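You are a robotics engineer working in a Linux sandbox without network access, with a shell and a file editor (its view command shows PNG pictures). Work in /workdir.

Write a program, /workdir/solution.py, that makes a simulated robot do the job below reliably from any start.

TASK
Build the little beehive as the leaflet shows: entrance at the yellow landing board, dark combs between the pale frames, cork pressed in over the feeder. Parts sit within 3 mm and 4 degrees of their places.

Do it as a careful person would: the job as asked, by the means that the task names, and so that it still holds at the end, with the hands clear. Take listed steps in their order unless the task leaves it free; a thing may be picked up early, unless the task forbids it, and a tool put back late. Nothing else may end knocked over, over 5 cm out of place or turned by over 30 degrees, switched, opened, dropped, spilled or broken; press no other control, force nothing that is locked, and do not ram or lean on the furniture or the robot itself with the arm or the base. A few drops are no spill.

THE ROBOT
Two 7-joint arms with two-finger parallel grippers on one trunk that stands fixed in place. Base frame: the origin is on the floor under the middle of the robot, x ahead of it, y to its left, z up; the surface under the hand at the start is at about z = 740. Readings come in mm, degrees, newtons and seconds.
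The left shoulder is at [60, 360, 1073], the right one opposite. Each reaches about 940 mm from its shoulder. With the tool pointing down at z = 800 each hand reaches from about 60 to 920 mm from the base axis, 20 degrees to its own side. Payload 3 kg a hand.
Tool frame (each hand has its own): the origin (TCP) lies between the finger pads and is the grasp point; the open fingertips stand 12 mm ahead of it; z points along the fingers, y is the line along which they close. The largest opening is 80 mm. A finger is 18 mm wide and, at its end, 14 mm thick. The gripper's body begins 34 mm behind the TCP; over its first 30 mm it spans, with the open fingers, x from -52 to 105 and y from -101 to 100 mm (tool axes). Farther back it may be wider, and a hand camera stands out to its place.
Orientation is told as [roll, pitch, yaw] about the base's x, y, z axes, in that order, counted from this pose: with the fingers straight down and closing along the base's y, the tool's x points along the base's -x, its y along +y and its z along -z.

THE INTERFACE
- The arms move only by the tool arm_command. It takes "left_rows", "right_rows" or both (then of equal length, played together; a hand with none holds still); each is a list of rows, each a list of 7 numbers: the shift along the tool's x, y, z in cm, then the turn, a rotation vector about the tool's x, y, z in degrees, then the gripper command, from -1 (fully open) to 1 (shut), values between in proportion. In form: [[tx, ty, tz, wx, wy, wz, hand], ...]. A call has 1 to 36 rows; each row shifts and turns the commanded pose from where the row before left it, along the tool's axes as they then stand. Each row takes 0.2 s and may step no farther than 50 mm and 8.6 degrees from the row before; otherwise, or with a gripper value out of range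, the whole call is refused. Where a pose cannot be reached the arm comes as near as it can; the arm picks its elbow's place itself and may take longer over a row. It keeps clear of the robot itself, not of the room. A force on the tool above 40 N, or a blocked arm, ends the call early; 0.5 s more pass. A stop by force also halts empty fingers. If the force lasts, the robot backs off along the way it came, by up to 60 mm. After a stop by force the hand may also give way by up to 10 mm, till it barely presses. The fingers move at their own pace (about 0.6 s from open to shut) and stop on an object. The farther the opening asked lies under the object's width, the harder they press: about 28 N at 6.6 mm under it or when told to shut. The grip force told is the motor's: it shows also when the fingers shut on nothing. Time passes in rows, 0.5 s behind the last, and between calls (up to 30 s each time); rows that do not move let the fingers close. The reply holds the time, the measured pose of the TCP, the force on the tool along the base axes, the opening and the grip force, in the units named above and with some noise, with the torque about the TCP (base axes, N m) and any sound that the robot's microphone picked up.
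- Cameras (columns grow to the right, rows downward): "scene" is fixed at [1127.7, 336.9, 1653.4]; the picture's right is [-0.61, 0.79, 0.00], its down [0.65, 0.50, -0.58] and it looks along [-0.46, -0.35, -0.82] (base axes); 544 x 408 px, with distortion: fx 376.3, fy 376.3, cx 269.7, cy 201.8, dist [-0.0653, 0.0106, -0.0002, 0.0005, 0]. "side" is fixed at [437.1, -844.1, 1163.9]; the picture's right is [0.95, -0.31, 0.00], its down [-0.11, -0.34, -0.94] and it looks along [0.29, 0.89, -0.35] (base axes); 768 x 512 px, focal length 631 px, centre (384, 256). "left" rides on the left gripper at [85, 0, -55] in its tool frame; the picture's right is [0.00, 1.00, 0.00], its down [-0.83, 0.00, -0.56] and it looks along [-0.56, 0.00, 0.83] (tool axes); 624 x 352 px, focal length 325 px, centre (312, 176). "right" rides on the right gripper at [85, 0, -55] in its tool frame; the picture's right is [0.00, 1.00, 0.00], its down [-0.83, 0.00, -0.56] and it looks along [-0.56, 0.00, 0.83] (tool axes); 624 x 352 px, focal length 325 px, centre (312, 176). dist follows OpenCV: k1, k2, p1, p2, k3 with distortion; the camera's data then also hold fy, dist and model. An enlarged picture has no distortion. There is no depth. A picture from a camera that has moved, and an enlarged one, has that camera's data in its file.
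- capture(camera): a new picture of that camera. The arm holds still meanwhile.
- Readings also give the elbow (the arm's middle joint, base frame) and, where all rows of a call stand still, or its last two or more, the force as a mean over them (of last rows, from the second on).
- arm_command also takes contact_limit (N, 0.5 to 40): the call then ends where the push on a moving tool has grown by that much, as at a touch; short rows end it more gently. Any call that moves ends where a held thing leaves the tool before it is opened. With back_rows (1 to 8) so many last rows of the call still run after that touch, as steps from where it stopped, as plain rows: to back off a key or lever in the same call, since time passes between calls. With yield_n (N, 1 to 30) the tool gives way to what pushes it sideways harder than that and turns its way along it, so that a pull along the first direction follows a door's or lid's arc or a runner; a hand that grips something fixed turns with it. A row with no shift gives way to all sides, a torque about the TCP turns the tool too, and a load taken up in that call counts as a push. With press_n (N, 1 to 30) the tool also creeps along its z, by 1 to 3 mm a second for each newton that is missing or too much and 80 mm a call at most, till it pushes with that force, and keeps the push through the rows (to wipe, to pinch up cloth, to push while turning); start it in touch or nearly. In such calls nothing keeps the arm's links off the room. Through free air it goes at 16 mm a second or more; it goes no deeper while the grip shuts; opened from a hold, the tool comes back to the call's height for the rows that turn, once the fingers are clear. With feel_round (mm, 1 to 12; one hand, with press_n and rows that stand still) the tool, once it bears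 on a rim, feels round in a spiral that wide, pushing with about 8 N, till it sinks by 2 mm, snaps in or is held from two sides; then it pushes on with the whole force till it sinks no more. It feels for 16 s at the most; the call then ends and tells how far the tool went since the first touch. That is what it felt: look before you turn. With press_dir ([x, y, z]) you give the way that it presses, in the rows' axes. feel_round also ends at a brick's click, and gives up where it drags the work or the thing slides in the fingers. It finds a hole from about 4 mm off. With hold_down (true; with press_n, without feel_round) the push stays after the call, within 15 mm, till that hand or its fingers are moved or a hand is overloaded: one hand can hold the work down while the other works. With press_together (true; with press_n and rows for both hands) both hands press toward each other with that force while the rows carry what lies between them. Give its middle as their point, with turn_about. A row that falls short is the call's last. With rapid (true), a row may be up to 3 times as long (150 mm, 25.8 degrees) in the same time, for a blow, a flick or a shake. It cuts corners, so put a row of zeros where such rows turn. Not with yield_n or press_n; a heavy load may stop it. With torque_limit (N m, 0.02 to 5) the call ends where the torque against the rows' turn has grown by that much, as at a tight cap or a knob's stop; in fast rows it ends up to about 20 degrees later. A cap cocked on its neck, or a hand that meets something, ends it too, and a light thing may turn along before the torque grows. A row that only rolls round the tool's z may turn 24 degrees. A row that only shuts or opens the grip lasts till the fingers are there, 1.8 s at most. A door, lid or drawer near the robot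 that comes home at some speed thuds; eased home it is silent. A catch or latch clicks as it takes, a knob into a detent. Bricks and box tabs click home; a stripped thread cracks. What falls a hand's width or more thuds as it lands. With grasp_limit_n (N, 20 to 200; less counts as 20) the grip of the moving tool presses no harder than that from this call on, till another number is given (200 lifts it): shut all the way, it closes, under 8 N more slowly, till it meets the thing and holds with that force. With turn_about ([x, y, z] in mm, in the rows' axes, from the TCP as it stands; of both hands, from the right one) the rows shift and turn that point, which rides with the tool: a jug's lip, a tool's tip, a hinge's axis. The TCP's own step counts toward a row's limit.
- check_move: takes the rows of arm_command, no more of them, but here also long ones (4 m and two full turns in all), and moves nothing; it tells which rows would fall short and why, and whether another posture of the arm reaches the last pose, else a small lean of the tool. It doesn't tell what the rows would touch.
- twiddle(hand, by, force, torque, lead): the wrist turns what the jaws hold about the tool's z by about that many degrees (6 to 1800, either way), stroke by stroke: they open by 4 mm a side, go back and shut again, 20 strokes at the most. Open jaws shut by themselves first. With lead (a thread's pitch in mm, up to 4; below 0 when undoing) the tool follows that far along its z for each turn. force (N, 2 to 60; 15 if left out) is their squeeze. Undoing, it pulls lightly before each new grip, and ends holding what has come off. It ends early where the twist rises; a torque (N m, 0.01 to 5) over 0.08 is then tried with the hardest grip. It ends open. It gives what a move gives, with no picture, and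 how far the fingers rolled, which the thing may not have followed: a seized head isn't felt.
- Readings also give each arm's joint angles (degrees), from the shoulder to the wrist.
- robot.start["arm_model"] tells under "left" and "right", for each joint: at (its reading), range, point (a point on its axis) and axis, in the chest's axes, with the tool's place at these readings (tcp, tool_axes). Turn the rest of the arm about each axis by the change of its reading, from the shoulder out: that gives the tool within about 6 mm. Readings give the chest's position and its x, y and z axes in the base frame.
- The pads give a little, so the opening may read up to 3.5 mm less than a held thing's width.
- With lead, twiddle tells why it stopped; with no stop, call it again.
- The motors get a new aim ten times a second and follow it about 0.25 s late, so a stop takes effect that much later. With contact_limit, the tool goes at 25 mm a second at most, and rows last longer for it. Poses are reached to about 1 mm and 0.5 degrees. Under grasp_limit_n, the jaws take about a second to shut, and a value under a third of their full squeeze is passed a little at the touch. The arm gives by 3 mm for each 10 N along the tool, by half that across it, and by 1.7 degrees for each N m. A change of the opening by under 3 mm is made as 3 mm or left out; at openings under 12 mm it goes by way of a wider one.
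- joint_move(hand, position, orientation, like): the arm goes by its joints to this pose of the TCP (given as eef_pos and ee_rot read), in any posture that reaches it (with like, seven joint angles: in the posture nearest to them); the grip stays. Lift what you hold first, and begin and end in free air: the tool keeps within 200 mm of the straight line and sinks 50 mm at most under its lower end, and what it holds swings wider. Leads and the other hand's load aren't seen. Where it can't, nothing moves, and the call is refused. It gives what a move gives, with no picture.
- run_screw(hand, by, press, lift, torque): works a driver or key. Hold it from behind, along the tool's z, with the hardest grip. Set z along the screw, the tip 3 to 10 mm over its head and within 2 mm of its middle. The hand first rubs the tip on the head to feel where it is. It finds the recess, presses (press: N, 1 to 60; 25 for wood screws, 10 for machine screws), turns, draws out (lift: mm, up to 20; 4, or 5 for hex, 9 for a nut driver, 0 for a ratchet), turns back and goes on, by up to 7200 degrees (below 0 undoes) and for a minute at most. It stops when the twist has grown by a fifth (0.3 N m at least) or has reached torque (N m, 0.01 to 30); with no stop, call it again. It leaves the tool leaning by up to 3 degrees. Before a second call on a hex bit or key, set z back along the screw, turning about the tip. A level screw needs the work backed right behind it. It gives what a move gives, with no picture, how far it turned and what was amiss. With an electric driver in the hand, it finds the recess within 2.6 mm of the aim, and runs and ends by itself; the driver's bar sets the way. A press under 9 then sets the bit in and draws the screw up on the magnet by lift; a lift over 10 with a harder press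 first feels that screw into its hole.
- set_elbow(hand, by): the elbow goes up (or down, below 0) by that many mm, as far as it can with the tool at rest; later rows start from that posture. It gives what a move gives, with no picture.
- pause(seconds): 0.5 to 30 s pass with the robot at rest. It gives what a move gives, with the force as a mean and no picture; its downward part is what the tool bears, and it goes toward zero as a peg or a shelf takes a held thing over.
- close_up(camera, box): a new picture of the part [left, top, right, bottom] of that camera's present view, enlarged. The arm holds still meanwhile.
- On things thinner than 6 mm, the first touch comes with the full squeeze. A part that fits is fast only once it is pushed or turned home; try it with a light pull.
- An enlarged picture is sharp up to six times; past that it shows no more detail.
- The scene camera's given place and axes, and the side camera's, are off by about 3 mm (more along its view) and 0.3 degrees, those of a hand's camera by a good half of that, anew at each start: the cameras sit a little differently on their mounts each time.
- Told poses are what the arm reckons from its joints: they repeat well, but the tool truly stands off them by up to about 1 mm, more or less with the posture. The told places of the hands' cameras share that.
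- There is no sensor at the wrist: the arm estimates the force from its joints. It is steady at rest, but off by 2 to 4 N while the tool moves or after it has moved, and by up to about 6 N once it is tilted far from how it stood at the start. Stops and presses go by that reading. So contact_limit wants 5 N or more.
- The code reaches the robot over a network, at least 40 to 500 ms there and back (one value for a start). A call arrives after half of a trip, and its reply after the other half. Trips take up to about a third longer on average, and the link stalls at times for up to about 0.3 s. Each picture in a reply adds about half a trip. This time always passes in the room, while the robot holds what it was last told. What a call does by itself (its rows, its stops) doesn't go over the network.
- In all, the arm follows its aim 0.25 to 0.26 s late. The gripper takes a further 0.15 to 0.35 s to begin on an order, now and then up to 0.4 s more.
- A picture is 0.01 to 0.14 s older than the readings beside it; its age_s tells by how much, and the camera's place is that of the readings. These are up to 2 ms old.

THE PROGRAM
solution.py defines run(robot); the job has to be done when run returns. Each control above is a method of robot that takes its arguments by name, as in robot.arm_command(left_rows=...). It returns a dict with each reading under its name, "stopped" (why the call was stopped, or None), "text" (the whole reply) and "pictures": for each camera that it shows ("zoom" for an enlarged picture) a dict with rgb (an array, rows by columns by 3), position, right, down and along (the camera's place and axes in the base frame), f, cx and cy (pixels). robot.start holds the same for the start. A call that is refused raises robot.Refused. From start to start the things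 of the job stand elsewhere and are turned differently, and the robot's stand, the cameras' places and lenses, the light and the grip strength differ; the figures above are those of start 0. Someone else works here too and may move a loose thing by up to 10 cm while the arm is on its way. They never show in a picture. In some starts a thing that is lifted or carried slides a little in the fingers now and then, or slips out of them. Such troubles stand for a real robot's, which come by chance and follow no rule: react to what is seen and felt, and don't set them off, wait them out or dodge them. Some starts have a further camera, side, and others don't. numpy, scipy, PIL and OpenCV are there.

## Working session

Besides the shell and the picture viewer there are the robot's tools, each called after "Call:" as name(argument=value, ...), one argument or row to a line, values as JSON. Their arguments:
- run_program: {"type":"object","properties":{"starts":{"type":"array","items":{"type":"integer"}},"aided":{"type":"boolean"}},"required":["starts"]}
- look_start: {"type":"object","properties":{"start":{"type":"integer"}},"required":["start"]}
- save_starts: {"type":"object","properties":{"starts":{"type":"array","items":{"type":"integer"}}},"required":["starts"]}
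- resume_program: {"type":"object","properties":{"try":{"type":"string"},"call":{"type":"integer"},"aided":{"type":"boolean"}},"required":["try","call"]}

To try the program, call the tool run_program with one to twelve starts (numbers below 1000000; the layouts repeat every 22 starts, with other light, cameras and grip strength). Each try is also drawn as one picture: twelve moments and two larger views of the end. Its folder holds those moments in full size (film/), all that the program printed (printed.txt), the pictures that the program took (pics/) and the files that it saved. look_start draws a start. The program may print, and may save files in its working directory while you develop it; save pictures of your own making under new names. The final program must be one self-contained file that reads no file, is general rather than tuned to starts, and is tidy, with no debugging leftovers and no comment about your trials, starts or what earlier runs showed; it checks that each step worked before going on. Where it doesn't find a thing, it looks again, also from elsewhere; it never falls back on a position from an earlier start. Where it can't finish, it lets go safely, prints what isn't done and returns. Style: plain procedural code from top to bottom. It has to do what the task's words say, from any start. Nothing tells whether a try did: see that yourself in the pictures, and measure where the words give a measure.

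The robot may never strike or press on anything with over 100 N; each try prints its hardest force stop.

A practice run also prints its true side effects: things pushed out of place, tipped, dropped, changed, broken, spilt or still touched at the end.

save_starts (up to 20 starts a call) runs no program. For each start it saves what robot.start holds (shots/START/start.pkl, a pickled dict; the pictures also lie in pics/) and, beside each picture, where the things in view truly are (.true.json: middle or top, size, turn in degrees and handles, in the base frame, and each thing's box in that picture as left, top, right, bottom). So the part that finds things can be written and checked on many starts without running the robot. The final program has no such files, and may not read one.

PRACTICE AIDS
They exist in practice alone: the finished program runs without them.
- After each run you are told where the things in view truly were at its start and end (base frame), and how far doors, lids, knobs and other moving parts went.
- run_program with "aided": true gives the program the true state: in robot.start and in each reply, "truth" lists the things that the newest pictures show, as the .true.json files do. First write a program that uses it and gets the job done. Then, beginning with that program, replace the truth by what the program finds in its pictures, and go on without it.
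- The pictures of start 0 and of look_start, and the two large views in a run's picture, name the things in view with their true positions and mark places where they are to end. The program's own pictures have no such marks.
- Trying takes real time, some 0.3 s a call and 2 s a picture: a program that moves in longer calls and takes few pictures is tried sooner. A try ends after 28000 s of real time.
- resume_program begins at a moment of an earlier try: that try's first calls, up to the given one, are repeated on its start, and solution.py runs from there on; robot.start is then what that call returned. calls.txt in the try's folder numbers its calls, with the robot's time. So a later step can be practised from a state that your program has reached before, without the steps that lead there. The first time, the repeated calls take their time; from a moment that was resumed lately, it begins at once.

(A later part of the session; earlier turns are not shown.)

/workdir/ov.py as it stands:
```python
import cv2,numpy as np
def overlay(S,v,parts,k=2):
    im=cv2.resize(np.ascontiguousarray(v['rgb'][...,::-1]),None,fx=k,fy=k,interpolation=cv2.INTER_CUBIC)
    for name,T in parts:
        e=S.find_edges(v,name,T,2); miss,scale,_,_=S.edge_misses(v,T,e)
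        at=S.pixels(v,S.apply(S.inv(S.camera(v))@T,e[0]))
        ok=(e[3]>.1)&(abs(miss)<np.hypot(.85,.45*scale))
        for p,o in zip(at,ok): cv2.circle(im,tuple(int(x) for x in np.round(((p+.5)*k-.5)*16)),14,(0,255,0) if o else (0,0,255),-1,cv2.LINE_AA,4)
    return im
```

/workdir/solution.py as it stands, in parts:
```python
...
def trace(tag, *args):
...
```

```bash
cd /workdir && cat src/7_recover.py
```

```text
# ---------------------------------------------------------------- getting a fallen part back

def pinch(axis, width, xs, ys, zs):
    """Places where the fingers can close on a part along one of its axes."""
    turn = {"x": pose(yaw=90), "y": np.eye(4), "z": pose(roll=90)}[axis]
    return [(shift(*point) @ turn, width) for point in grid(xs, ys, zs)]


def frame_pinches(width):
    """By its faces, or by a lug of its top bar."""
    return (pinch("y", width, [-20, 20], [0], [-8, -81]) + pinch("y", width, both(42), [0], [-12, -45, -81])
            + pinch("z", 10, both(61), [0], [-5]))


SHORT_WALL_PINCHES = pinch("y", 9, both(45), [0], [-13, -52, -85]) + pinch("y", 9, [0], [0], [-13, -86])
PINCHES = {"long wall": (pinch("y", 16, [-74, -32, 32, 74], [3.5], [-20]) + pinch("y", 9, [-75, -30, 30, 75], [0], [-91])
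                         + pinch("y", 9, both(75), [0], [-55]) + pinch("z", 22, [-48, -16, 16, 48], [9], [-20])),
           "entrance wall": SHORT_WALL_PINCHES + pinch("x", 36.5, both(40.25), [0], [-106.3]), "vent wall": SHORT_WALL_PINCHES,
           "feeder": frame_pinches(24), "comb": frame_pinches(15.6),
           "pale frame": frame_pinches(15.6) + pinch("z", 10, [-25, 0, 25], both(6.2), [-5]),
           "cover": (pinch("x", 26, [0], [0], [26]) + pinch("y", 26, [0], [0], [26])
                     + pinch("z", 6, both(97), [-50, 0, 50], [9]) + pinch("z", 6, [-70, 0, 70], both(72), [9])),
           "cork": [(pose((0, 0, 18), yaw=yaw), 30) for yaw in range(0, 180, 15)],
           "roof": pinch("y", 16, [-100, -50, 0, 50, 100], [0], [74])}
sought = []         # parts whose recovery waits till another is out of the way
TOO_HARD = 300      # the cost above which a way is not tried
EDGE_LINE = TABLE_X[0] + 23     # a flat part whose middle is here can be taken by what overhangs the table

# The fingers may go round a part askew, as it will turn to the pads when they shut. An entry gives the tool's turn,
# how much wider than the part the fingers open, and a price.
ENTRIES = sorted([(pose(roll=roll, yaw=yaw), share * (PLAY + 0.3 * np.hypot(roll, yaw)), 2.5 * np.hypot(roll, yaw) + 70 * (1 - share))
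                  for roll, yaw, share in grid([0, -10, 10, -22, 22, -36, 36], [0, -22, 22], [1, 0.5])], key=lambda entry: entry[2])


def entry_costs(side, name, grasps, width, entry):
    """For each grasp of a part where it lies: what it costs to get there, endlessly much if the hand would meet something."""
    askew, play, price = entry
    tools, points, chart = places[name] @ grasps @ askew, hand_points(width + play), relief([name], 2)
    sound = np.flatnonzero(lean(tools) < 100)
    for ground, back in ((chart, 0), (chart, 20), (chart, 40), (relief([], 2), 60)):
        sound = sound[height_over(ground, apply(tools[sound], points - (0, 0, back))).min(1) > 1]
    around = apply(grasps[sound] @ askew, np.r_[points, points - (0, 0, 15)])
    sound = sound[np.all([(around @ planes[:, :3].T - planes[:, 3]).max(2).min(1) > 1
                          for planes in shape_of(name)["solids"]], axis=0)]
    costs = np.full(len(grasps), np.inf)
    costs[sound] = price + effort(side, tools[sound])
    return costs


def proper_grasps(name):
    """The grasps with which a part can go to its seat, and a price for each."""
    slides = np.zeros((1, 3)) if name in ROUND else grid([0, -15, 15, -30, 30], [0], [0, 6 if name in WALLS else 4])
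    return (shifts(slides)[:, None] @ grasps(name)).reshape(-1, 4, 4), np.repeat(abs(slides) @ (1, 1, 3), len(grasps(name)))


def proper_grasp(side, name, seats):
    """A grasp of the part as it lies with which it can go straight to a seat, its width and the entry, if there is one."""
    (options, prices), width = proper_grasps(name), HOLDS[kind(name)][2]
    costs = prices + [entry_costs(side, name, options, width, entry) for entry in ENTRIES]
    if seats:
        costs += np.min([effort(side, places["floor"] @ seat @ options) for seat in seats], axis=0)
    entry, best = np.unravel_index(costs.argmin(), costs.shape)
    trace("proper", costs.min(), options[best], *ENTRIES[entry])
    return (options[best], width, ENTRIES[entry]) if costs.min() < TOO_HARD else None


def seize(robot, side, name, grasp, width, entry):
    """Takes a part that lies anyhow, by the given grasp."""
    hand, T = hands[side], places[name] @ grasp @ entry[0]
    hand["failed"].append(T)
    hand["grip"] = 1 - (width + entry[1]) / 40
    reach(robot, side, T @ shift(z=-60), T, drawn_in(side, shift(z=60) @ T))
    if not move(robot, side, T @ shift(z=-32), step=5, rest=2, contact_limit=8):
        raise Setback(f"the hand met something on its way to the {name}")
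    miss = (T @ shift(z=-32) - hand["tool"])[:3, 3]
    if not move(robot, side, shift(*0.7 * miss) @ T, step=3, contact_limit=7):
        short = apart(hand["tool"], T)[0]
        move(robot, side, hand["aim"] @ shift(z=-1 if short < 4 else -50), step=10)
        if short >= 4:
            raise Setback(f"the hand met something at the {name}")
    close_on(robot, side, name, grasp, width)
    rise(robot, side, CLEAR_Z + 40, step=25)
    hand["failed"].pop()


def rests(name):
    """The ways in which a part stands firmly by itself: its pose on the table, and what it costs to go on from there."""
    ups = [((0, 0, 1), 0)]
    if name == "cork":
        ups += [((*way, 0), 90) for way in ring(1, sides=12)]
    return [(stood(name, shift(*-shape_of(name)["bounds"].mean(0)), up), price) for up, price in ups]


def release_for(side, name, grasp, width):
    """The best tool pose at which to stand down a part that is held by the grasp, and its cost."""
    spots = twist(grid(np.arange(580, 820, 25), np.arange(140, 670, 30) * SIGN[side], [0], [0], [0], np.arange(0, 360, 30)))
    best, charts = (np.inf, None), [relief([name], margin) for margin in (4, 20, 50)]
    for rest, price in rests(name):
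        if lean(rest @ grasp) > 95 or price > best[0]:
            continue
        points = apply(spots @ rest, shape_of(name)["points"][::3])
        cramped = [(points[..., 2] - height_over(chart, points) != TABLE).any(1) for chart in charts]
        tools = spots @ rest @ grasp
        hand = np.concatenate([hand_points(width + PLAY) - (0, 0, back) for back in (0, 50)])
        free = np.flatnonzero(~cramped[0] & (points[..., 0].min(1) > TABLE_X[0] + 10))
        free = free[height_over(charts[0], apply(tools[free], hand)).min(1) > 2]
        cost = (price + effort(side, tools[free]) + 25 * np.sum(cramped, axis=0)[free]
                + 0.7 * np.maximum(0, 650 - points[free, :, 0].min(1)) + 0.2 * np.maximum(0, 200 - abs(tools[free, 1, 3] - middle(name)[1])))
        if cost.min(initial=np.inf) < best[0]:
            best = cost.min(), tools[free][cost.argmin()]
    return best


def second_grasps(name, grasp, width):
    """The proper grasps, priced by the room that they leave to a hand which has the part by the given grasp."""
    options, prices = proper_grasps(name)
    points = hand_points(HOLDS[kind(name)][2] + PLAY)
    points = apply(inv(grasp) @ options, np.r_[points, points - (0, 0, 30)])
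    room = np.min([(points @ planes[:, :3].T - planes[:, 3]).max(2).min(1)
                   for planes in hand_solids(width + PLAY) + CAMERA_SOLIDS], axis=0)
    return options, np.where(room > 15, prices + 2 * np.maximum(0, 45 - room), np.inf)


def makeshift(side, name):
    """A pinch of the part as it lies, its width and the entry, if there is one from which the part can be got upright.

    Also gives where to stand the part down, unless it is better passed to the other hand.
    """
    ways = np.array([pose(pitch=pitch) @ pose(yaw=yaw) @ shift(z=-back)
                     for pitch, yaw, back in grid(np.arange(0, 360, 7.5), (0, 180), (0, 3, 6, 9))])
    passing = 50 if name not in ("cork", "roof") and hands[OTHER[side]]["calibrated"] else np.inf
    standing, best = rests(name), (TOO_HARD, None)
    for entry in ENTRIES:
        options = []
        for place, width in PINCHES[kind(name)]:
            prices = entry_costs(side, name, place @ ways, width, entry) + 4 * norm(ways[:, :3, 3], axis=1) + 0.1 * norm(place[:2, 3])
            for price, grasp in zip(prices[prices < best[0]], place @ ways[prices < best[0]]):
                passed = price + passing + second_grasps(name, grasp, width)[1].min()
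                best = min(best, (passed, (grasp, width, entry, None)), key=lambda way: way[0])
                options += [(price + more + 0.8 * lean(rest @ grasp), price, grasp, width)
                            for rest, more in standing if lean(rest @ grasp) < 95]
        for least, price, grasp, width in sorted(options, key=lambda option: option[0])[:10]:
            if least < best[0]:
                cost, release = release_for(side, name, grasp, width)
                best = min(best, (price + cost, (grasp, width, entry, release)), key=lambda way: way[0])
        if best[0] < 130 + entry[2]:
            break
    trace("makeshift", best[0], *((best[1][0], *best[1][2], best[1][3]) if best[1] else ()))
    return best[1]


def meeting(side):
    """Where a hand is to hold out its part, and the grasp by which the other hand is to take it."""
    hand, count = hands[side], 20000
    name, dice = hand["holds"], np.random.default_rng(len(hand["failed"]))
    options, prices = second_grasps(name, inv(hand["held"]), hand["opening"])
    chosen, centres = dice.integers(len(options), size=count), dice.uniform((600, -60, 1040), (720, 60, 1100), (count, 3))
    parts = (shifts(centres) @ turns(Rotation.random(count, dice).as_rotvec(degrees=True))
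             @ shift(*-shape_of(name)["bounds"].mean(0)))
    tools = {side: parts @ inv(hand["held"]), OTHER[side]: parts @ options[chosen]}
    leverage = abs(np.cross(centres - tools[side][:, :3, 3], tools[side][:, :3, 1])[:, 2])
    prices = prices[chosen] + 0.3 * leverage
    for each, T in tools.items():
        prices += 60 * T[:, 1, 2] * SIGN[each] + 40 * np.maximum(0, -T[:, 0, 2]) + 2 * np.maximum(0, lean(T) - 85)
    best = np.argsort(prices)[:250]
    prices = prices[best] + sum(effort(each, T[best]) for each, T in tools.items())
    if prices.min() > TOO_HARD:
        raise Setback(f"the hands cannot meet at the {name}")
    trace("meeting", prices.min(), *(T[best[prices.argmin()]] @ DOWN for T in tools.values()), options[chosen[best[prices.argmin()]]])
    return tools[side][best[prices.argmin()]], options[chosen[best[prices.argmin()]]]


def hand_over(robot, side):
    """Passes the held part to the other hand, which takes it by a proper grasp."""
    giver, other, taker = hands[side], OTHER[side], hands[OTHER[side]]
    name = giver["holds"]
    width = HOLDS[kind(name)][2]
    swings = twist(grid(np.arange(-6, 7, 2), [0], np.arange(-6, 7, 2), [0], np.arange(-50, 51, 1.5), [0]))
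    for _ in range(4):
        T, grasp = meeting(side)
        before = T @ giver["held"] @ grasp @ shift(z=-80)
        giver["failed"].append(T)
        taker["grip"] = 1 - (width + PLAY) / 40
        reach(robot, other, shift(y=-130 * SIGN[side]) @ before)
        reach(robot, side, shift(y=130 * SIGN[side]) @ T)
        if move(robot, side, T, step=25) and move(robot, other, before, step=25):
            was = places[name]
            seen, share = track(name, was, [look(robot, other)], LOOSE / 2, giver["tool"] @ swings @ giver["held"])
            trace("offered", untwist(inv(was) @ seen), share)
            if share > SURE:
                giver["held"], goal = inv(giver["tool"]) @ seen, seen @ grasp
            if (share > SURE and apart(was, seen)[1] < 10 and move(robot, other, goal @ shift(z=-32), step=10, rest=2)
                    and move(robot, other, goal, step=4, contact_limit=7)):
                set_opening(robot, other, 0)
                if abs(taker["opening"] - width) < 4:
                    break
                set_opening(robot, other, width + PLAY)
        move(robot, other, before, shift(y=-130 * SIGN[side]) @ before, step=20)
        move(robot, side, shift(y=130 * SIGN[side]) @ T, step=20)
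    else:
        raise Setback(f"the {name} did not pass to the other hand")
    taker.update({"holds": name, "held": inv(grasp), "taken": inv(grasp), "taken at": giver["taken at"] @ giver["held"] @ grasp})
    let_go(robot, side, PLAY)
    move(robot, side, shift(y=130 * SIGN[side]) @ T @ shift(z=-50), step=20)
    move(robot, other, shift(y=-130 * SIGN[side]) @ goal, step=20)
    straighten(robot, side)


def stand_down(robot, side, release):
    """Sets the held part on the table with the tool about at release, and lets it go."""
    hands[side]["failed"].append(release)
    reach(robot, side, shift(z=40) @ release, release, release @ shift(z=-50))
    if move(robot, side, shift(z=6) @ release, step=5, rest=0, contact_limit=7):
        move(robot, side, shift(z=-10) @ release, step=1.5, contact_limit=5)
    move(robot, side, shift(z=0.3) @ hands[side]["tool"], rest=2)
    let_go(robot, side, PLAY)
    move(robot, side, hands[side]["aim"] @ shift(z=-25), step=10, rest=0)
    hands[side]["failed"].pop()


def put_away(robot, side):
    """Stands the part that a hand holds on a free spot of the table, or else where it came from."""
    hand = hands[side]
    for tries in range(6):
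        if hand["holds"]:
            astray.add(hand["holds"])
            release = release_for(side, hand["holds"], inv(hand["held"]), hand["opening"])[1]
            try:
                stand_down(robot, side, hand["taken at"] if release is None or tries > 3 else release)
            except Setback as setback:
                print(f"Setback: {setback}")
    if hand["holds"]:
        raise GiveUp(f"there is no way to put the {hand['holds']} down")


def slide_ways(side, name, chart):
    """Ways to slide a part till it overhangs the table's edge, the best first: rows of motions in the base frame, and their lengths."""
    dice, centre, count = np.random.default_rng(len(hands[side]["failed"])), middle(name), 3000
    ys, leads, rolls = grid(np.arange(60, 640, 15) * SIGN[side], (-30, -15, 0, 15, 30), both(90)).T
    ends = (shifts(np.c_[np.full(len(ys), TABLE_X[0] - 15), ys, np.full(len(ys), TABLE)]) @ turns(np.outer(leads, (0, 0, 1)))
            @ pose(pitch=-90) @ turns(np.outer(rolls, (0, 0, 1))) @ DOWN)
    prices = effort(side, ends) + 0.5 * abs(leads)
    chosen, turn = dice.choice(np.flatnonzero(prices < np.inf), count), dice.normal(0, 30, count) * dice.integers(0, 3, count)
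    corners = apply(turns(np.outer(turn, (0, 0, 1))), apply(places[name], grid(*shape_of(name)["bounds"].T)) - centre)
    foremost = corners[np.arange(count), corners[..., 0].argmin(1)]
    goals = np.c_[np.maximum(EDGE_LINE, TABLE_X[0] - 45 - foremost[:, 0]) - centre[0],
                  ys[chosen] - 0.7 * foremost[:, 1] - centre[1], turn]
    vias = goals * dice.random((count, 3)) + dice.normal(size=goals.shape) * (60, 60, 20) * dice.integers(0, 2, (count, 1))
    vias[:count // 5] = goals[:count // 5] / 2
    shares = np.linspace(0, 1, 13)[1:, None]
    ways = np.concatenate([vias[:, None] * shares, vias[:, None] + (goals - vias)[:, None] * shares], 1)
    motions = twist(np.insert(ways, [2, 2, 2], 0, axis=2) + (*centre, 0, 0, 0)) @ shift(*-centre)
    points = apply(motions @ places[name], shape_of(name)["points"][::7])
    height = height_over(chart, points)
    steps = norm(np.diff(ways, axis=1, prepend=0), axis=2)
    blocked = (height < -3).sum(2) + 0.1 * (points[..., 2] - height > TABLE + 1).sum(2)
    cost = prices[chosen] + 0.2 * abs(turn) + (steps * (0.1 + 0.6 * blocked)).sum(1)
    cost[((ways[..., 0] + centre[0]).min(1) < min(EDGE_LINE, centre[0]) - 1) | (norm(goals, axis=1) < 20)] = np.inf
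    best = np.argsort(cost)[:60]
    trace("ways", cost[best[0]], goals[best[0]], vias[best[0]], blocked[best[0]])
    return motions[best], steps[best].cumsum(1)


def touches_on(name, opening):
    """Tool poses with both fingertips on the upper face of a wall or frame, and how poor each is."""
    T, bounds = places[name], shape_of(name)["bounds"]
    face = T @ shift(0, np.sign(T[2, 1]) * -bounds[0, 1], bounds[0, 2] / 2)
    x, z, yaw, pitch = grid([0, -12, 12, -35, 35], [0, -12, 12, -30, 30], np.arange(0, 360, 22.5), [0, -20, 20, -38, 38]).T
    touches = (shifts(apply(face, np.c_[x, 0 * x, z])) @ turns(np.outer(yaw, (0, 0, 1))) @ turns(np.outer(pitch, (0, 1, 0)))
               @ DOWN @ shift(z=-12))
    tips = apply(touches, grid([0], both(opening / 2 + 4), [12]))
    drops = (tips - face[:3, 3]) @ face[:3, 1] / face[2, 1]
    under = apply(inv(face), tips - drops[..., None] * (0, 0, 1))[..., [0, 2]]
    on_face = (abs(under) < (bounds[1, 0] - 10 * (name in FRAMES) - 3, -bounds[0, 2] / 2 - 3)).all((1, 2))
    touches = shifts(np.outer(9 * np.sin(np.radians(abs(pitch))) - drops.min(1), (0, 0, 1))) @ touches
    return touches[on_face], (np.hypot(x, z) + 3 * np.ptp(drops, axis=1) + 0.4 * abs(pitch))[on_face]


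def plan_slide(side, name):
    """For a way to the table's edge: the fingers' opening, the tool's poses along its first stretch, and what the part sweeps."""
    chart, slope = relief([name], 4), angle_of(abs(places[name][2, 1]))
    if name not in WALLS + FRAMES or slope > 55 or middle(name)[2] > TABLE + 70:
        return None
    most = 260 if slope < 8 and middle(name)[2] < TABLE + 16 else 70
    starts = {}
    for opening in (80, 30):
        touches, prices = touches_on(name, opening)
        clear = np.flatnonzero(height_over(chart, apply(touches, hand_points(opening))).min(1) > -1)
        prices = prices[clear] + effort(side, touches[clear])
        best = np.argsort(prices)[:min(150, np.sum(prices < TOO_HARD))]
        starts[opening] = touches[clear[best]], prices[best]
    for motions, lengths in zip(*slide_ways(side, name, chart)):
        count, options = max(1, np.sum(lengths <= most)), []
        for opening, (touches, prices) in starts.items():
            tools = np.r_[[np.eye(4)], motions[:count]][:, None] @ touches
            sound = (stretch(side, tools) < LONGEST - 4) & (abs(wrist_turn(side, tools)) < 155)
            sound &= height_over(chart, apply(tools, hand_points(opening))).min(2) > -1
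            sound &= apply(tools, grid([0], both(opening / 2), [12]))[..., 0].min(2) > TABLE_X[0]
            poor = prices + (opening < 80) * (10 + abs(heading(motions[count - 1])))
            options += [(200 * lengths[far - 1] / lengths[count - 1] - poor[k], opening, tools[:far + 1, k])
                        for k, far in enumerate(sound.cumprod(0).sum(0) - 1)
                        if far > 0 and lengths[far - 1] >= min(25, lengths[count - 1])]
        if options:
            return *max(options, key=lambda option: option[0])[1:], apply(motions @ places[name], shape_of(name)["points"])
    return None


def slide(robot, side, name, opening, tools):
    """Presses the open fingertips on a wall or frame and slides it, briskly enough for them not to creep on it."""
    hand = hands[side]
    trace("slide", opening, tools[0], tools[-1])
    hand["grip"] = 1 - opening / 40
    hand["failed"].append(tools[0])
    reach(robot, side, shift(z=35) @ tools[0], *tools[::-4][::-1])
    move(robot, side, shift(z=4) @ tools[0], step=6, contact_limit=7)
    tools = tools @ inv(tools[0]) @ hand["aim"]
    fine = [T for A, B in zip(tools, tools[1:]) for T in line(A, B, 1, 0.7)]
    path = [tools[0]] * 8
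    for T, onward in zip(fine, fine[1:]):
        if max(np.divide(apart(path[-1], onward), (13, 8.4))) > 1 and len(path) < 33:
            path.append(T)
    path += [T] * 2 if len(path) < 33 else path[-1:] * 2
    follow(robot, side, path, press_n=12, press_dir=(-path[0][2, :3]).tolist())
    move(robot, side, shift(z=45) @ hand["aim"], step=10, rest=2)
    hand["aim"], places[name] = hand["tool"], path[-1] @ inv(path[0]) @ places[name]
    hand["failed"].pop()


def plan_nudge(side, name):
    """The tool's pose behind a part and the way to push it, toward where it has the most room."""
    dice, count, chart = np.random.default_rng(len(hands[side]["failed"])), 6000, relief([name], 2)
    points = apply(places[name], shape_of(name)["points"])
    ways = turns(grid([0], [0], direction(places[name][:3, 0]) + np.arange(0, 360, 22.5)))[:, :3, 0]
    prices = np.array([400 * np.mean([height_over(chart, points + ahead * way) < -3 for ahead in (20, 40)])
                       + 100 * np.mean(height_over(relief([name], 60), points + 40 * way) < -3)
                       + 0.5 * abs(middle(name)[0] + 40 * way[0] - 700) for way in ways])
    chosen = dice.integers(len(ways), size=count)
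    ways, tips = ways[chosen], dice.choice(points, count) + dice.uniform((-6, -6, -9), (6, 6, -5), (count, 3))
    tools = (shifts(tips - 25 * ways) @ turns(dice.uniform(-1, 1, (count, 3)) * (35, 35, 0))
             @ turns(dice.uniform(0, 360, (count, 1)) * (0, 0, 1)) @ DOWN @ shift(z=-12))
    prices = prices[chosen] + abs(np.cross(tips - middle(name), ways)[:, 2]) + 0.5 * lean(tools)
    for ground, ahead in ((relief([], 2), 0), (chart, 20), (chart, 40), (chart, 55)):
        prices[height_over(ground, apply(tools, hand_points(0)) + ahead * ways[:, None]).min(1) < 1] = np.inf
    best = np.argsort(prices)[:100]
    prices = prices[best] + effort(side, tools[best])
    trace("nudges", prices.min())
    return (tools[best[prices.argmin()]], ways[best[prices.argmin()]]) if prices.min() < TOO_HARD else None


def nudge(robot, side, T, way):
    """Pushes with the shut fingers from T."""
    trace("nudge", T, way)
    hands[side]["grip"] = 1.0
    hands[side]["failed"].append(T)
    reach(robot, side, shift(z=40) @ T, T)
    if move(robot, side, T, step=5, contact_limit=7):
        move(robot, side, shift(*55 * way) @ T, step=4, contact_limit=10)
    move(robot, side, shift(*(0, 0, 45) - 4 * way) @ hands[side]["aim"], step=10)


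def hindrance(side, name, points, within):
    """The loose part that comes nearest to the points, if it is within that distance and there is room for it elsewhere."""
    gaps = {other: gap(points, set(places) - {other}).min() for other in PARTS if other not in [name, *built, *sought]}
    for other in sorted(gaps, key=gaps.get):
        if gaps[other] < within and release_for(side, other, grasps(other)[0], HOLDS[kind(other)][2])[0] < TOO_HARD:
            return other
    return None


def clear_away(robot, side, name, seats=()):
    if not hands[side]["holds"]:
        take(robot, side, name, [places[name]])
    put_away(robot, side)


def shift_about(robot, side, name, tries):
    """Does something toward a grasp of a part that offers none."""
    way = plan_slide(side, name)
    other = hindrance(side, name, *((way[2], 0) if way else (apply(places[name], shape_of(name)["points"]), 45)))
    trace("hindrance", other)
    if not way and (tries < 2 or not other) and (push := plan_nudge(side, name)):
        nudge(robot, side, *push)
    elif other:
        sought.append(name)
        attempt(robot, clear_away, nearer_hand(side, middle(other)), other)
        sought.pop()
    elif way:
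        slide(robot, side, name, *way[:2])
    else:
        raise GiveUp(f"the {name} lies where it cannot be taken")


def recover(robot, side, name, seats):
    """Gets a part that lies astray into a hand, unless it is in its seat. Gives that hand."""
    if name == "floor":
        raise GiveUp("the floor is not to be found")
    for hand in hands.values():
        hand["failed"] = []
    for tries in range(25):
        try:
            for each in SIGN:
                put_away(robot, each)
            rise(robot, side, step=20)
            side = locate(robot, side, name, seats)
            seat = min(seats, key=lambda seat: off_seat(name, seat), default=None)
            if seats and off_seat(name, seat) < 2.5:
                if name != "cork":      # which is still to be pressed
                    built[name] = seat
                break
            if way := proper_grasp(side, name, seats):
                seize(robot, side, name, *way)
                break
            if way := makeshift(side, name):
                seize(robot, side, name, *way[:3])
                if way[3] is None:
                    hand_over(robot, side)
                    side = OTHER[side]
                    break
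                stand_down(robot, side, way[3])
            else:
                shift_about(robot, side, name, tries)
        except Setback as setback:
            print(f"Setback: {setback}")
    else:
        raise GiveUp(f"the {name} could not be got back")
    astray.discard(name)
    straighten(robot, side)
    return side


def attempt(robot, step, side, name, seats=()):
    """Does a step with a part, and begins it anew after a setback."""
    for again in range(8):
        try:
            if name in astray:
                side = recover(robot, side, name, seats)
            elif again:
                rise(robot, side, step=12)
            if name not in built:
                step(robot, side, name, seats)
            return
        except Setback as setback:
            print(f"Setback: {setback}")
    raise GiveUp(f"the {name} gave too many setbacks")
```

```bash
cd /workdir && cat src/8_steps.py
```

```text
# ---------------------------------------------------------------- step 1: the floor

def plan_drag(ignore):
    """The floor's poses on a clear way to a place where both hands reach all of it, and the least gap on that way."""
    start = np.r_[places["floor"][:2, 3], heading(places["floor"])]
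    outline = shape_of("floor")["points"]
    outline = outline[outline[:, 2] < 20][::3] * (1, 1, 0) + (0, 0, 15)
    square = 90 * np.sign(start[2])
    shares = np.linspace(0, 1, 13)[1:, None]
    options = []
    for end in grid([645, 665, 685], np.arange(-30, 61, 10), square + np.array([-10, 0, 10])):
        for bend in (1, 0.4, 2.5):
            way = start + (end - start) * shares ** np.array([1, bend, bend])
            poses = twist(np.c_[way[:, :2], np.full(12, TABLE), np.zeros((12, 2)), way[:, 2]])
            room = gap(apply(poses, outline), ["floor", *ignore]).min(1)
            merit = (4 * min(room.min(), 12) + min(room[-1], 35) - 0.15 * abs(end[0] - 665) - 0.15 * abs(end[1] - 10)
                     - 0.3 * abs(end[2] - square + 10) - (bend != 1))
            options.append((merit, poses, room.min()))
    return max(options, key=lambda option: option[0])[1:]


def draw_near(robot, side, name, seats=()):
    """Takes the floor by a post and slides it toward the robot."""
    hand = hands[side]
    hand["grip"] = 1 - 50 / 40
    options = []
    for x, y, yaw, tilt in grid(both(95), both(65), both(90), [0, 10, 20, 30, 40]):
        grasp = pose((x, y, 112), pitch=-tilt, yaw=yaw) @ DOWN
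        T = places[name] @ grasp
        options.append((tilt + max(0, stretch(side, T @ shift(z=-70)) - 690) * 3 + abs(wrist_turn(side, T)) * 0.2
                        + 0.05 * norm(T[:3, 3] - shoulder(side)), grasp))
    grasp = min(options, key=lambda option: option[0])[1]
    travel(robot, side, drawn_in(side, places[name] @ grasp @ shift(z=-140)))
    if not (see_again(robot, side, name) and move(robot, side, places[name] @ grasp @ shift(z=-50))
            and confirm(name, look(robot, side))):
        raise Setback("the floor is not where it was")
    level(name)
    way = plan_drag([])[0]
    there = move(robot, side, places[name] @ grasp, step=8, contact_limit=12)
    try:
        if there and set_opening(robot, side, 0) and abs(hand["opening"] - 24) < 4:
            hand.update(holds=name, held=inv(grasp))
            move(robot, side, *(way @ grasp), step=9)
    finally:
        hand["holds"] = None
        astray.discard(name)
        set_opening(robot, side, 50)
        move(robot, side, hand["aim"] @ shift(z=-50), step=15)
        level(name)
    if apart(places[name], way[-1])[0] > 15:
        raise Setback("the floor did not come along")


def prepare_floor(robot):
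    calibrate(robot, "left", "cover", (-140, -60, 30))
    travel(robot, "left", viewpoint("left", middle("cork"), 270, -30))
    if not confirm("cork", look(robot, "left")):
        stand_back(robot, OTHER[locate(robot, "left", "cork")])
    attempt(robot, set_aside, "left", "cover")
    if plan_drag([])[1] < 6 and plan_drag(["cork"])[1] > plan_drag([])[1]:
        attempt(robot, set_aside, "left", "cork")
    attempt(robot, draw_near, "left", "floor")
    calibrate(robot, "left", "floor", (60, 0, -70, -140))
    stand_back(robot, "left")
    calibrate(robot, "right", "floor", (-140, -70, 60, 0))


# ---------------------------------------------------------------- watching the hive

IN_HAND = np.array([10, 0.4, 10, 0.15, 8, 0.4])     # a flat part, which may slide between the pads
BY_KNOB = np.array([3, 3, 5, 4, 4, 3])


def watch(robot, side, yaw, slant):
    """Sends the other hand to where its camera sees the hive and what this hand holds over it."""
    hands[OTHER[side]]["grip"] = -1.0
    goal = viewpoint(OTHER[side], apply(places["floor"], (0, 0, 150)), 500, yaw * SIGN[side], slant)
    if apart(goal, hands[OTHER[side]]["aim"])[0] > 30:
        travel(robot, OTHER[side], goal, TABLE + 340)


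def measure(robot, side, name, likely, doubt, others):
    """Measures the hive, and a part in or over it, in pictures of both hands. Tells whether the part was seen.

    likely() gives the part's likeliest pose and others() those that it may have gone to, once the hive is measured.
    """
    corners = np.r_[apply(places["floor"], grid(both(107), both(77), [70, 125])),
                    apply(places[name], grid(*shape_of(name)["bounds"].T))]
    views = [look(robot, side), look_closely(robot, OTHER[side], corners)]
    eye_doubts = {side: EYE_DOUBT, OTHER[side]: 2 * EYE_DOUBT}
    if not see_hive(views[1]):
        found = find_hive(look(robot, OTHER[side]))
        raise Setback("the hive has moved" if found else "the hive is not to be seen")
    level("floor")
    floor = places["floor"]
    move_hive(*fit_together(views, [("floor", floor, HIVE, floor)], (5, 4, 3, 2), eye_doubts))
    T, share = track(name, likely(), views, doubt, others(), places[name])
    if share > 0.4:
        hive, T = fit_together(views, [("floor", floor, HIVE, places["floor"]), (name, likely(), doubt, T)],
                               (3, 2, 1.5), eye_doubts)
        move_hive(hive)
        places[name] = T
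    trace("measure", name, untwist(inv(likely()) @ T), share, "each", [edge_share(n, U, [v]) for n, U in ((name, T), ("floor", places["floor"])) for v in views], places["floor"])
    return share > 0.4


def see_held(robot, side):
    """Measures how the part sits in the fingers, where it may have slid or swung."""
    hand = hands[side]
    name = hand["holds"]
    if kind(name) == "long wall" and hand["opening"] < 12:      # the pads have left the rail
        hand["taken"][1, 3] = 0
    slides = grid(np.arange(-12, 13, 1.5), [0], np.arange(-6, 27, 1.5), [0], np.arange(-24, 25, 1.5), [0])
    if not measure(robot, side, name, lambda: hand["tool"] @ hand["taken"], BY_KNOB if name in ROUND else IN_HAND,
                   lambda: hand["tool"] @ twist(slides) @ hand["taken"]):
        raise Setback(f"no clear view of the {name} in the hand")
    hand["held"] = inv(hand["tool"]) @ places[name]


def hover(robot, side, seat, height):
    """Brings the held part over its seat, and measures both the hive and how the part sits in the fingers."""
    for up in (height + 25, height):
        travel(robot, side, carry(side, places["floor"] @ shift(z=up) @ seat), CLEAR_Z + 20 if up > height else TABLE)
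        see_held(robot, side)


def check_seat(robot, side, name, seat):
    """Looks whether a part that has been let go sits in its place."""
    astray.add(name)
    travel(robot, side, raised(hands[side]["aim"], CLEAR_Z + 30))
    places[name] = places["floor"] @ seat
    jams = grid([0], [0], np.arange(0, 100, 1.5), [0], np.arange(-9, 9.1, 1.5), [0])
    seen = measure(robot, side, name, lambda: places["floor"] @ seat, np.array([5, 5, 20, 0.7, 5, 3]),
                   lambda: places["floor"] @ seat @ twist(jams))
    trace("seat", name, off_seat(name, seat))
    if not seen or off_seat(name, seat) > 3.5:
        raise Setback(f"the {name} does not sit in its place")
    astray.discard(name)
    built[name] = seat


def settle(robot, side, T, tip):
    """Brings the held part to T, closely at its point tip."""
    hand = hands[side]
    move(robot, side, carry(side, T), step=12, rest=2)
    for _ in range(3):
        miss = apply(T, tip) - apply(places[hand["holds"]], tip)
        if norm(miss) < 0.6:
            break
        move(robot, side, shift(*0.8 * miss) @ hand["aim"], rest=2)


def bring(robot, side, name, seats):
    """Sees to it that the hand holds the part, and gives the seat that suits the wrist best."""
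    if not hands[side]["holds"]:
        take(robot, side, name, [places["floor"] @ seat for seat in seats])
    return min(seats, key=lambda seat: abs(wrist_turn(side, carry(side, places["floor"] @ seat))))


# ---------------------------------------------------------------- steps 2 to 7: walls and frames

def ease_in(robot, side, mouth, corner, stages, **options):
    """Works the held part into its opening by way of one lower corner. Tells whether it met no stop.

    With the part at mouth, that corner is level with the rim. A stage gives the corner's offsets toward its
    own end, toward its own face and upward, and the part's tilts toward that end and that face.
    """
    end, face = np.sign(corner[:2])

    def at(along, across, up, tip, tilt):
        return mouth @ pose(corner + (end * along, face * across, up), -face * tilt, end * tip) @ shift(*-corner)

    settle(robot, side, at(*stages[0]), corner)
    error = shift(*(hands[side]["aim"] - carry(side, at(*stages[0])))[:3, 3] * 0.5)
    path = []
    for a, b in zip(np.array(stages[:-1], float), np.array(stages[1:], float)):
        count = int(np.ceil(abs((b - a) / (1, 1, 1.2, 0.6, 3)).max()))
        path += [error @ carry(side, at(*a + (b - a) * (k + 1) / count)) for k in range(count)]
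        path += path[-1:]
    return follow(robot, side, path, **options)


def toward_shoulder(side, T):
    """The sign of a part's face that looks toward the shoulder."""
    return np.sign(T[:3, 1] @ (shoulder(side) - T[:3, 3]))


def fit_wall(robot, side, name, seats):
    watch(robot, side, 25 if name in LONG_WALLS else 60, 60)
    seat = bring(robot, side, name, seats)
    hover(robot, side, seat, 120)
    mouth = places["floor"] @ shift(z=105) @ seat
    corner = np.array([shape_of(name)["bounds"][1, 0], 4.5 * toward_shoulder(side, mouth), -105])
    tip = np.degrees(3 / corner[0])
    if not ease_in(robot, side, mouth, corner,
                   [(-2, -2, 4, tip, 25), (-2, -2, -2, tip, 25), (1.5, -2, -2, tip, 25), (1.2, -2, -2, 0, 25),
                    (1.0, 0.6, -2, 0, 25), (0.8, 1, -3, 0, 10), (0.5, 0.8, -6, 0, 0), (0.2, 0.3, -14, 0, 0)],
                   contact_limit=10):
        raise Setback(f"the {name} met a post")
    see_held(robot, side)
    miss = untwist(inv(seat) @ in_hive(name))
    trace("entered", miss)
    if miss[2] > 96 or abs(miss[:2]).max() > 5:
        raise Setback(f"the {name} missed its grooves")
    move(robot, side, shift(z=-miss[2]) @ hands[side]["aim"], step=5, contact_limit=10)
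    trace("down", untwist(inv(seat) @ in_hive(name)))
    if in_hive(name)[2, 3] > seat[2, 3] + 25:
        raise Setback(f"the {name} jammed in its grooves")
    let_go(robot, side)
    check_seat(robot, side, name, seat)


def fit_frame(robot, side, name, seats):
    watch(robot, side, 70, 52)
    seat = bring(robot, side, name, seats)
    hover(robot, side, seat, 112)
    if not move(robot, side, carry(side, places["floor"] @ shift(z=29) @ seat), step=5, contact_limit=8):
        raise Setback(f"the {name} met something in the hive")
    see_held(robot, side)
    inward = -np.sign(seat[0, 3] * seat[0, 1]) * (name == "feeder")
    across = 1.2 * abs(inward)
    ease_in(robot, side, places["floor"] @ shift(z=19) @ seat, np.array([60.5, 1e-3 * (inward or 1), -10]),
            [(-1.5, across, 4, 2.5, 0), (-1.5, across, -2.5, 2.5, 0), (0.8, across, -2.5, 2.5, 0),
             (0.8, across, -3.5, 0, 0), (0.2, across, -9, 0, 0)], contact_limit=8)
    see_held(robot, side)
    miss = untwist(inv(seat) @ in_hive(name))
    trace("entered", miss)
    if miss[2] > 14 or abs(miss[:2]).max() > 5 or abs(miss[4]) > 3:
        raise Setback(f"the {name} did not go between the walls")
    let_go(robot, side, 4.5)
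    check_seat(robot, side, name, seat)


# ---------------------------------------------------------------- steps 8 to 10: cover, cork and roof

def fit_lid(robot, side, name, seats):
    height = {"cover": 6, "roof": 18}[name]     # how far the lid goes down into or over the hive
    watch(robot, side, 50, 58)
    seat = bring(robot, side, name, seats)
    hover(robot, side, seat, height + 10)
    settle(robot, side, places["floor"] @ shift(z=height + 3) @ seat, np.zeros(3))
    move(robot, side, shift(z=-height - 4) @ hands[side]["aim"], step=1.5, contact_limit=7)
    trace("down", untwist(inv(seat) @ in_hive(name)))
    if in_hive(name)[2, 3] > seat[2, 3] + 4:
        raise Setback(f"the {name} did not go down")
    let_go(robot, side)
    check_seat(robot, side, name, seat)


def press_home(robot, side, T):
    """Presses with shut fingers at T, harder and harder. Tells whether something snapped in."""
    move(robot, side, shift(z=6) @ T, step=10)
    for depth in range(6, 34, 3):
        went = move(robot, side, shift(z=-depth) @ T, step=1, rest=3)
        snapped = "snap" in hands[side]["heard"]
        if snapped or not went:
            break
    move(robot, side, shift(z=30) @ T, step=10)
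    return snapped


def set_cork_in(robot, side, name, seats):
    hand = hands[side]
    watch(robot, side, 50, 58)
    seat = bring(robot, side, name, seats)
    travel(robot, side, pose(apply(places["floor"] @ seat, (0, 0, 95)), yaw=-45 * SIGN[side]) @ DOWN)
    for up in (23, 8):
        see_held(robot, side)
        hole = apply(fit("cover", places["cover"], [look(robot, side)], HIVE)[0], (64, 0, 12))
        move(robot, side, shift(*hole + (0, 0, up) - places[name][:3, 3]) @ hand["aim"], rest=2)
    settle(robot, side, shift(*hole + (0, 0, 2) - places[name][:3, 3]) @ places[name], np.zeros(3))
    move(robot, side, shift(z=-14) @ hand["aim"], step=1, contact_limit=8)
    trace("cork", places[name][:3, 3] - hole, hand["force"])
    if places[name][2, 3] > hole[2] - 5:
        raise Setback("the cork missed its hole")
    let_go(robot, side)
    places[name] = shift(*hole - (0, 0, 11))


def fit_cork(robot, side, name, seats):
    if hands[side]["holds"] or off_seat(name, seats[0]) > 5:
        set_cork_in(robot, side, name, seats)
    astray.add(name)
    yaw, hole = -45 * SIGN[side], apply(places[name], (0, 0, 11))
    on_top = pose(hole + (0, 0, 26.5), yaw=yaw) @ DOWN
    set_opening(robot, side, 0)
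    travel(robot, side, shift(z=20) @ on_top)
    if not press_home(robot, side, on_top) and not press_home(robot, side, on_top):
        print("The cork has had the hardest push, but was not heard to snap in.")
    set_opening(robot, side, 60)
    travel(robot, side, viewpoint(side, hole, 200, yaw, 55))
    places[name], share = fit(name, places["floor"] @ seats[0], [look(robot, side)], np.array([3, 3, 5, 1, 1, 0.01]))
    trace("seat", name, off_seat(name, seats[0]), share)
    if share < SURE or off_seat(name, seats[0]) > 3:
        raise Setback("the cork does not sit in its hole")
    astray.discard(name)
    built[name] = seats[0]


# ---------------------------------------------------------------- the whole job

def steps():
    """The leaflet's steps from the second on: how, with which hand, which part, and its seats in the floor's axes."""
    walls = sorted(LONG_WALLS, key=lambda name: places[name][0, 3])
    grooves = sorted([pose((0, -66, 125)), pose((0, 66, 125), yaw=180)], key=lambda seat: (places["floor"] @ seat)[0, 3])
    return [*((fit_wall, "left", name, [seat]) for name, seat in zip(walls, grooves)),
            *((fit_wall, "left", name, [pose((x, 0, 125), yaw=yaw) for yaw in both(90)])
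              for name, x in (("entrance wall", -96), ("vent wall", 96))),
            *((fit_frame, "right", name, [pose((x, 0, 116), yaw=yaw) for yaw in both(90)])
              for name, x in zip(FRAMES, (64, 0, -32, 32, -64))),
            (fit_lid, "left", "cover", [pose((0, 0, 119))]),
            (fit_cork, "left", "cork", [pose((64, 0, 120), yaw=yaw) for yaw in range(0, 360, 30)]),
            (fit_lid, "right", "roof", [pose((0, 0, 113), yaw=yaw) for yaw in (0, 180)])]


def build(robot):
    stand_back(robot, "left")
    survey(robot, "right", ["roof"] + FRAMES)
    stand_back(robot, "right")
    survey(robot, "left", ["cover", "floor"] + WALLS + ["cork"])
    note_stand("frame stand", FRAMES)
    note_stand("wall stand", WALLS)
    prepare_floor(robot)
    for step in steps():
        attempt(robot, *step)


def run(robot):
    for side in SIGN:
        hands[side] = {"mount": np.zeros(6), "gain": np.ones(3), "calibrated": False, "grip": -1.0, "holds": None, "failed": [],
                       "arm": arm_of(robot.start, side)}
    note(robot.start)
    for hand in hands.values():
        hand["aim"] = hand["tool"]
    try:
        build(robot)
    except (GiveUp, Setback, robot.Refused) as trouble:
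        print(f"Stopped: {trouble}")
    for side in SIGN:
        try:
            put_away(robot, side)
            stand_back(robot, side)
        except (GiveUp, Setback, robot.Refused) as trouble:
            print(f"The {side} arm is not back: {trouble}")
    undone = [name for name in PARTS if name not in built]
    print("Not fitted: " + ", ".join(undone) if undone else "The hive is built.")
```

```bash
cd /workdir
cp -r src src_ctx10
cat > final.py <<'E'
import ast, glob
text = "".join(open(f).read() for f in sorted(glob.glob("src/[1-8]*.py")))
drop = set()
for node in ast.walk(ast.parse(text)):
    if isinstance(node, ast.Expr) and isinstance(node.value, ast.Call) and getattr(node.value.func, "id", "") == "trace":
        drop |= set(range(node.lineno, node.end_lineno + 1))
lines = [l for k, l in enumerate(text.split("\n"), 1) if k not in drop]
open("solution.py", "w").write("\n".join(lines).rstrip() + "\n")
E
python3 final.py && python3 -c "import solution" && wc -l solution.py && grep -n "trace" solution.py; python3 -m pyflakes solution.py; awk 'length>130' solution.py | wc -l; cat exp/common.py exp/drops.py; (export OMP_NUM_THREADS=1 OPENBLAS_NUM_THREADS=1; head -30 tloose.py)
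```

```text
2151 solution.py
12
def begin(robot):
    for side in SIGN:
        hands[side] = {"mount": np.zeros(6), "gain": np.ones(3), "calibrated": True, "failed": [], "grip": -1.0, "holds": None,
                       "arm": arm_of(__import__("pickle").load(open("/workdir/runs/032_start68/replies.pkl", "rb"))[0], side)}
    note(robot.start)
    for side, hand in hands.items():
        hand["aim"] = hand["tool"]
        hand["grip"] = float(np.clip(1 - hand["opening"] / 40, -1, 1))


def truth(robot, name, cam="scene"):
    r = robot.capture(camera=cam)
    t = r["truth"]
    t = t["things"] if isinstance(t, dict) else t
    out = [x for x in t if x["name"] == name]
    print("TRUTH", [{k: v for k, v in x.items() if k != "box"} for x in out])
    return out[0] if out else None
_whole = _run


def _run(robot):
    dice = np.random.default_rng(int(robot.start["pictures"]["scene"]["rgb"].astype(int).sum()))
    for group in (WALLS, FRAMES, ["cover", "cork", "roof"]):
        INJECT[group[dice.integers(len(group))]] = int(dice.integers(9, 26))
    print("PLAN", INJECT)
    _whole(robot)
import sys,time,pickle,numpy as np,cv2
import solution as S, drops
from ov import overlay
from multiprocessing import Pool
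cv2.setNumThreads(1)
C=list(drops.cases())
args=[a for a in sys.argv[1:] if a.isdigit()]
NV=3 if 'v3' in sys.argv else 4
OPT=[]; TT=pickle.load(open('v/loose_truth.pkl','rb'))
S.trace=lambda tag,*a: OPT.append(a) if tag=='option' else None
def err(name,T,U):
    c=np.concatenate(S.shape_of(name)['corners']); A,B=S.apply(T,c),S.apply(U,c)
    return np.linalg.norm(A[:,None]-B,axis=2).min(1).max()
def one(k):
    run,call,x=C[k]
    side,name,seats,vs,t,target=drops.setup(run,call,x); vs=vs[:NV]
    if S.built and np.linalg.norm(target-S.places['floor'][:2,3])<200: S.see_hive(vs[1])
    guesses=[S.places[name],S.waited.get(name,S.places[name]),*(S.places['floor']@s for s in seats[:2])]
    OPT.clear(); t0=time.time(); T,m=S.search_loose(name,vs,target,guesses); t0=time.time()-t0
    c=S.apply(T,S.shape_of(name)['bounds'].mean(0)); tilt=S.angle_of(T[2,2])
    q=min(t,key=lambda q:np.linalg.norm(c-q['centre']))
    d=np.linalg.norm(c-q['centre']); ok=err(name,T,TT[k])<5
    print(k,name,f'merit {m:.2f} d {d:.1f} tilt {tilt:.0f}/{q["tilt"]} yaw {np.degrees(np.arctan2(T[1,0],T[0,0])):.0f}/{q["yaw"]} {t0:.0f}s','' if ok else 'WRONG',flush=True)
    if 'verbose' in sys.argv or not ok:
        ev=[S.evidence_in(v,name) for v in vs]; sk=S.skin_of(S.shape_of(name),np.random.default_rng(0))
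        print(k,'   truth',np.round([S.edge_share(name,TT[k],vs),*np.ravel(S.skin_match(sk,vs,ev,TT[k][None])),S.overlap(name,TT[k])],3),*[f'|e{err(name,o[0],TT[k]):.0f} '+' '.join(f'{x:.2f}' if i!=1 else f'{x:.3f}' for i,x in enumerate(o[1:5])) for o in sorted(OPT,key=lambda o:-o[-1])[:3]])
    if args: cv2.imwrite(f'v/l{k}.png',np.vstack([np.hstack([overlay(S,v,[(name,T)],1.25) for v in vs[i:i+2]]) for i in (0,NV-2)]))
    return ok,T,[(err(name,o[0],TT[k]),*o[1:]) for o in OPT]
if __name__=='__main__':
    ks=list(map(int,args)) or range(len(C))
python3.13: No module named pyflakes
```

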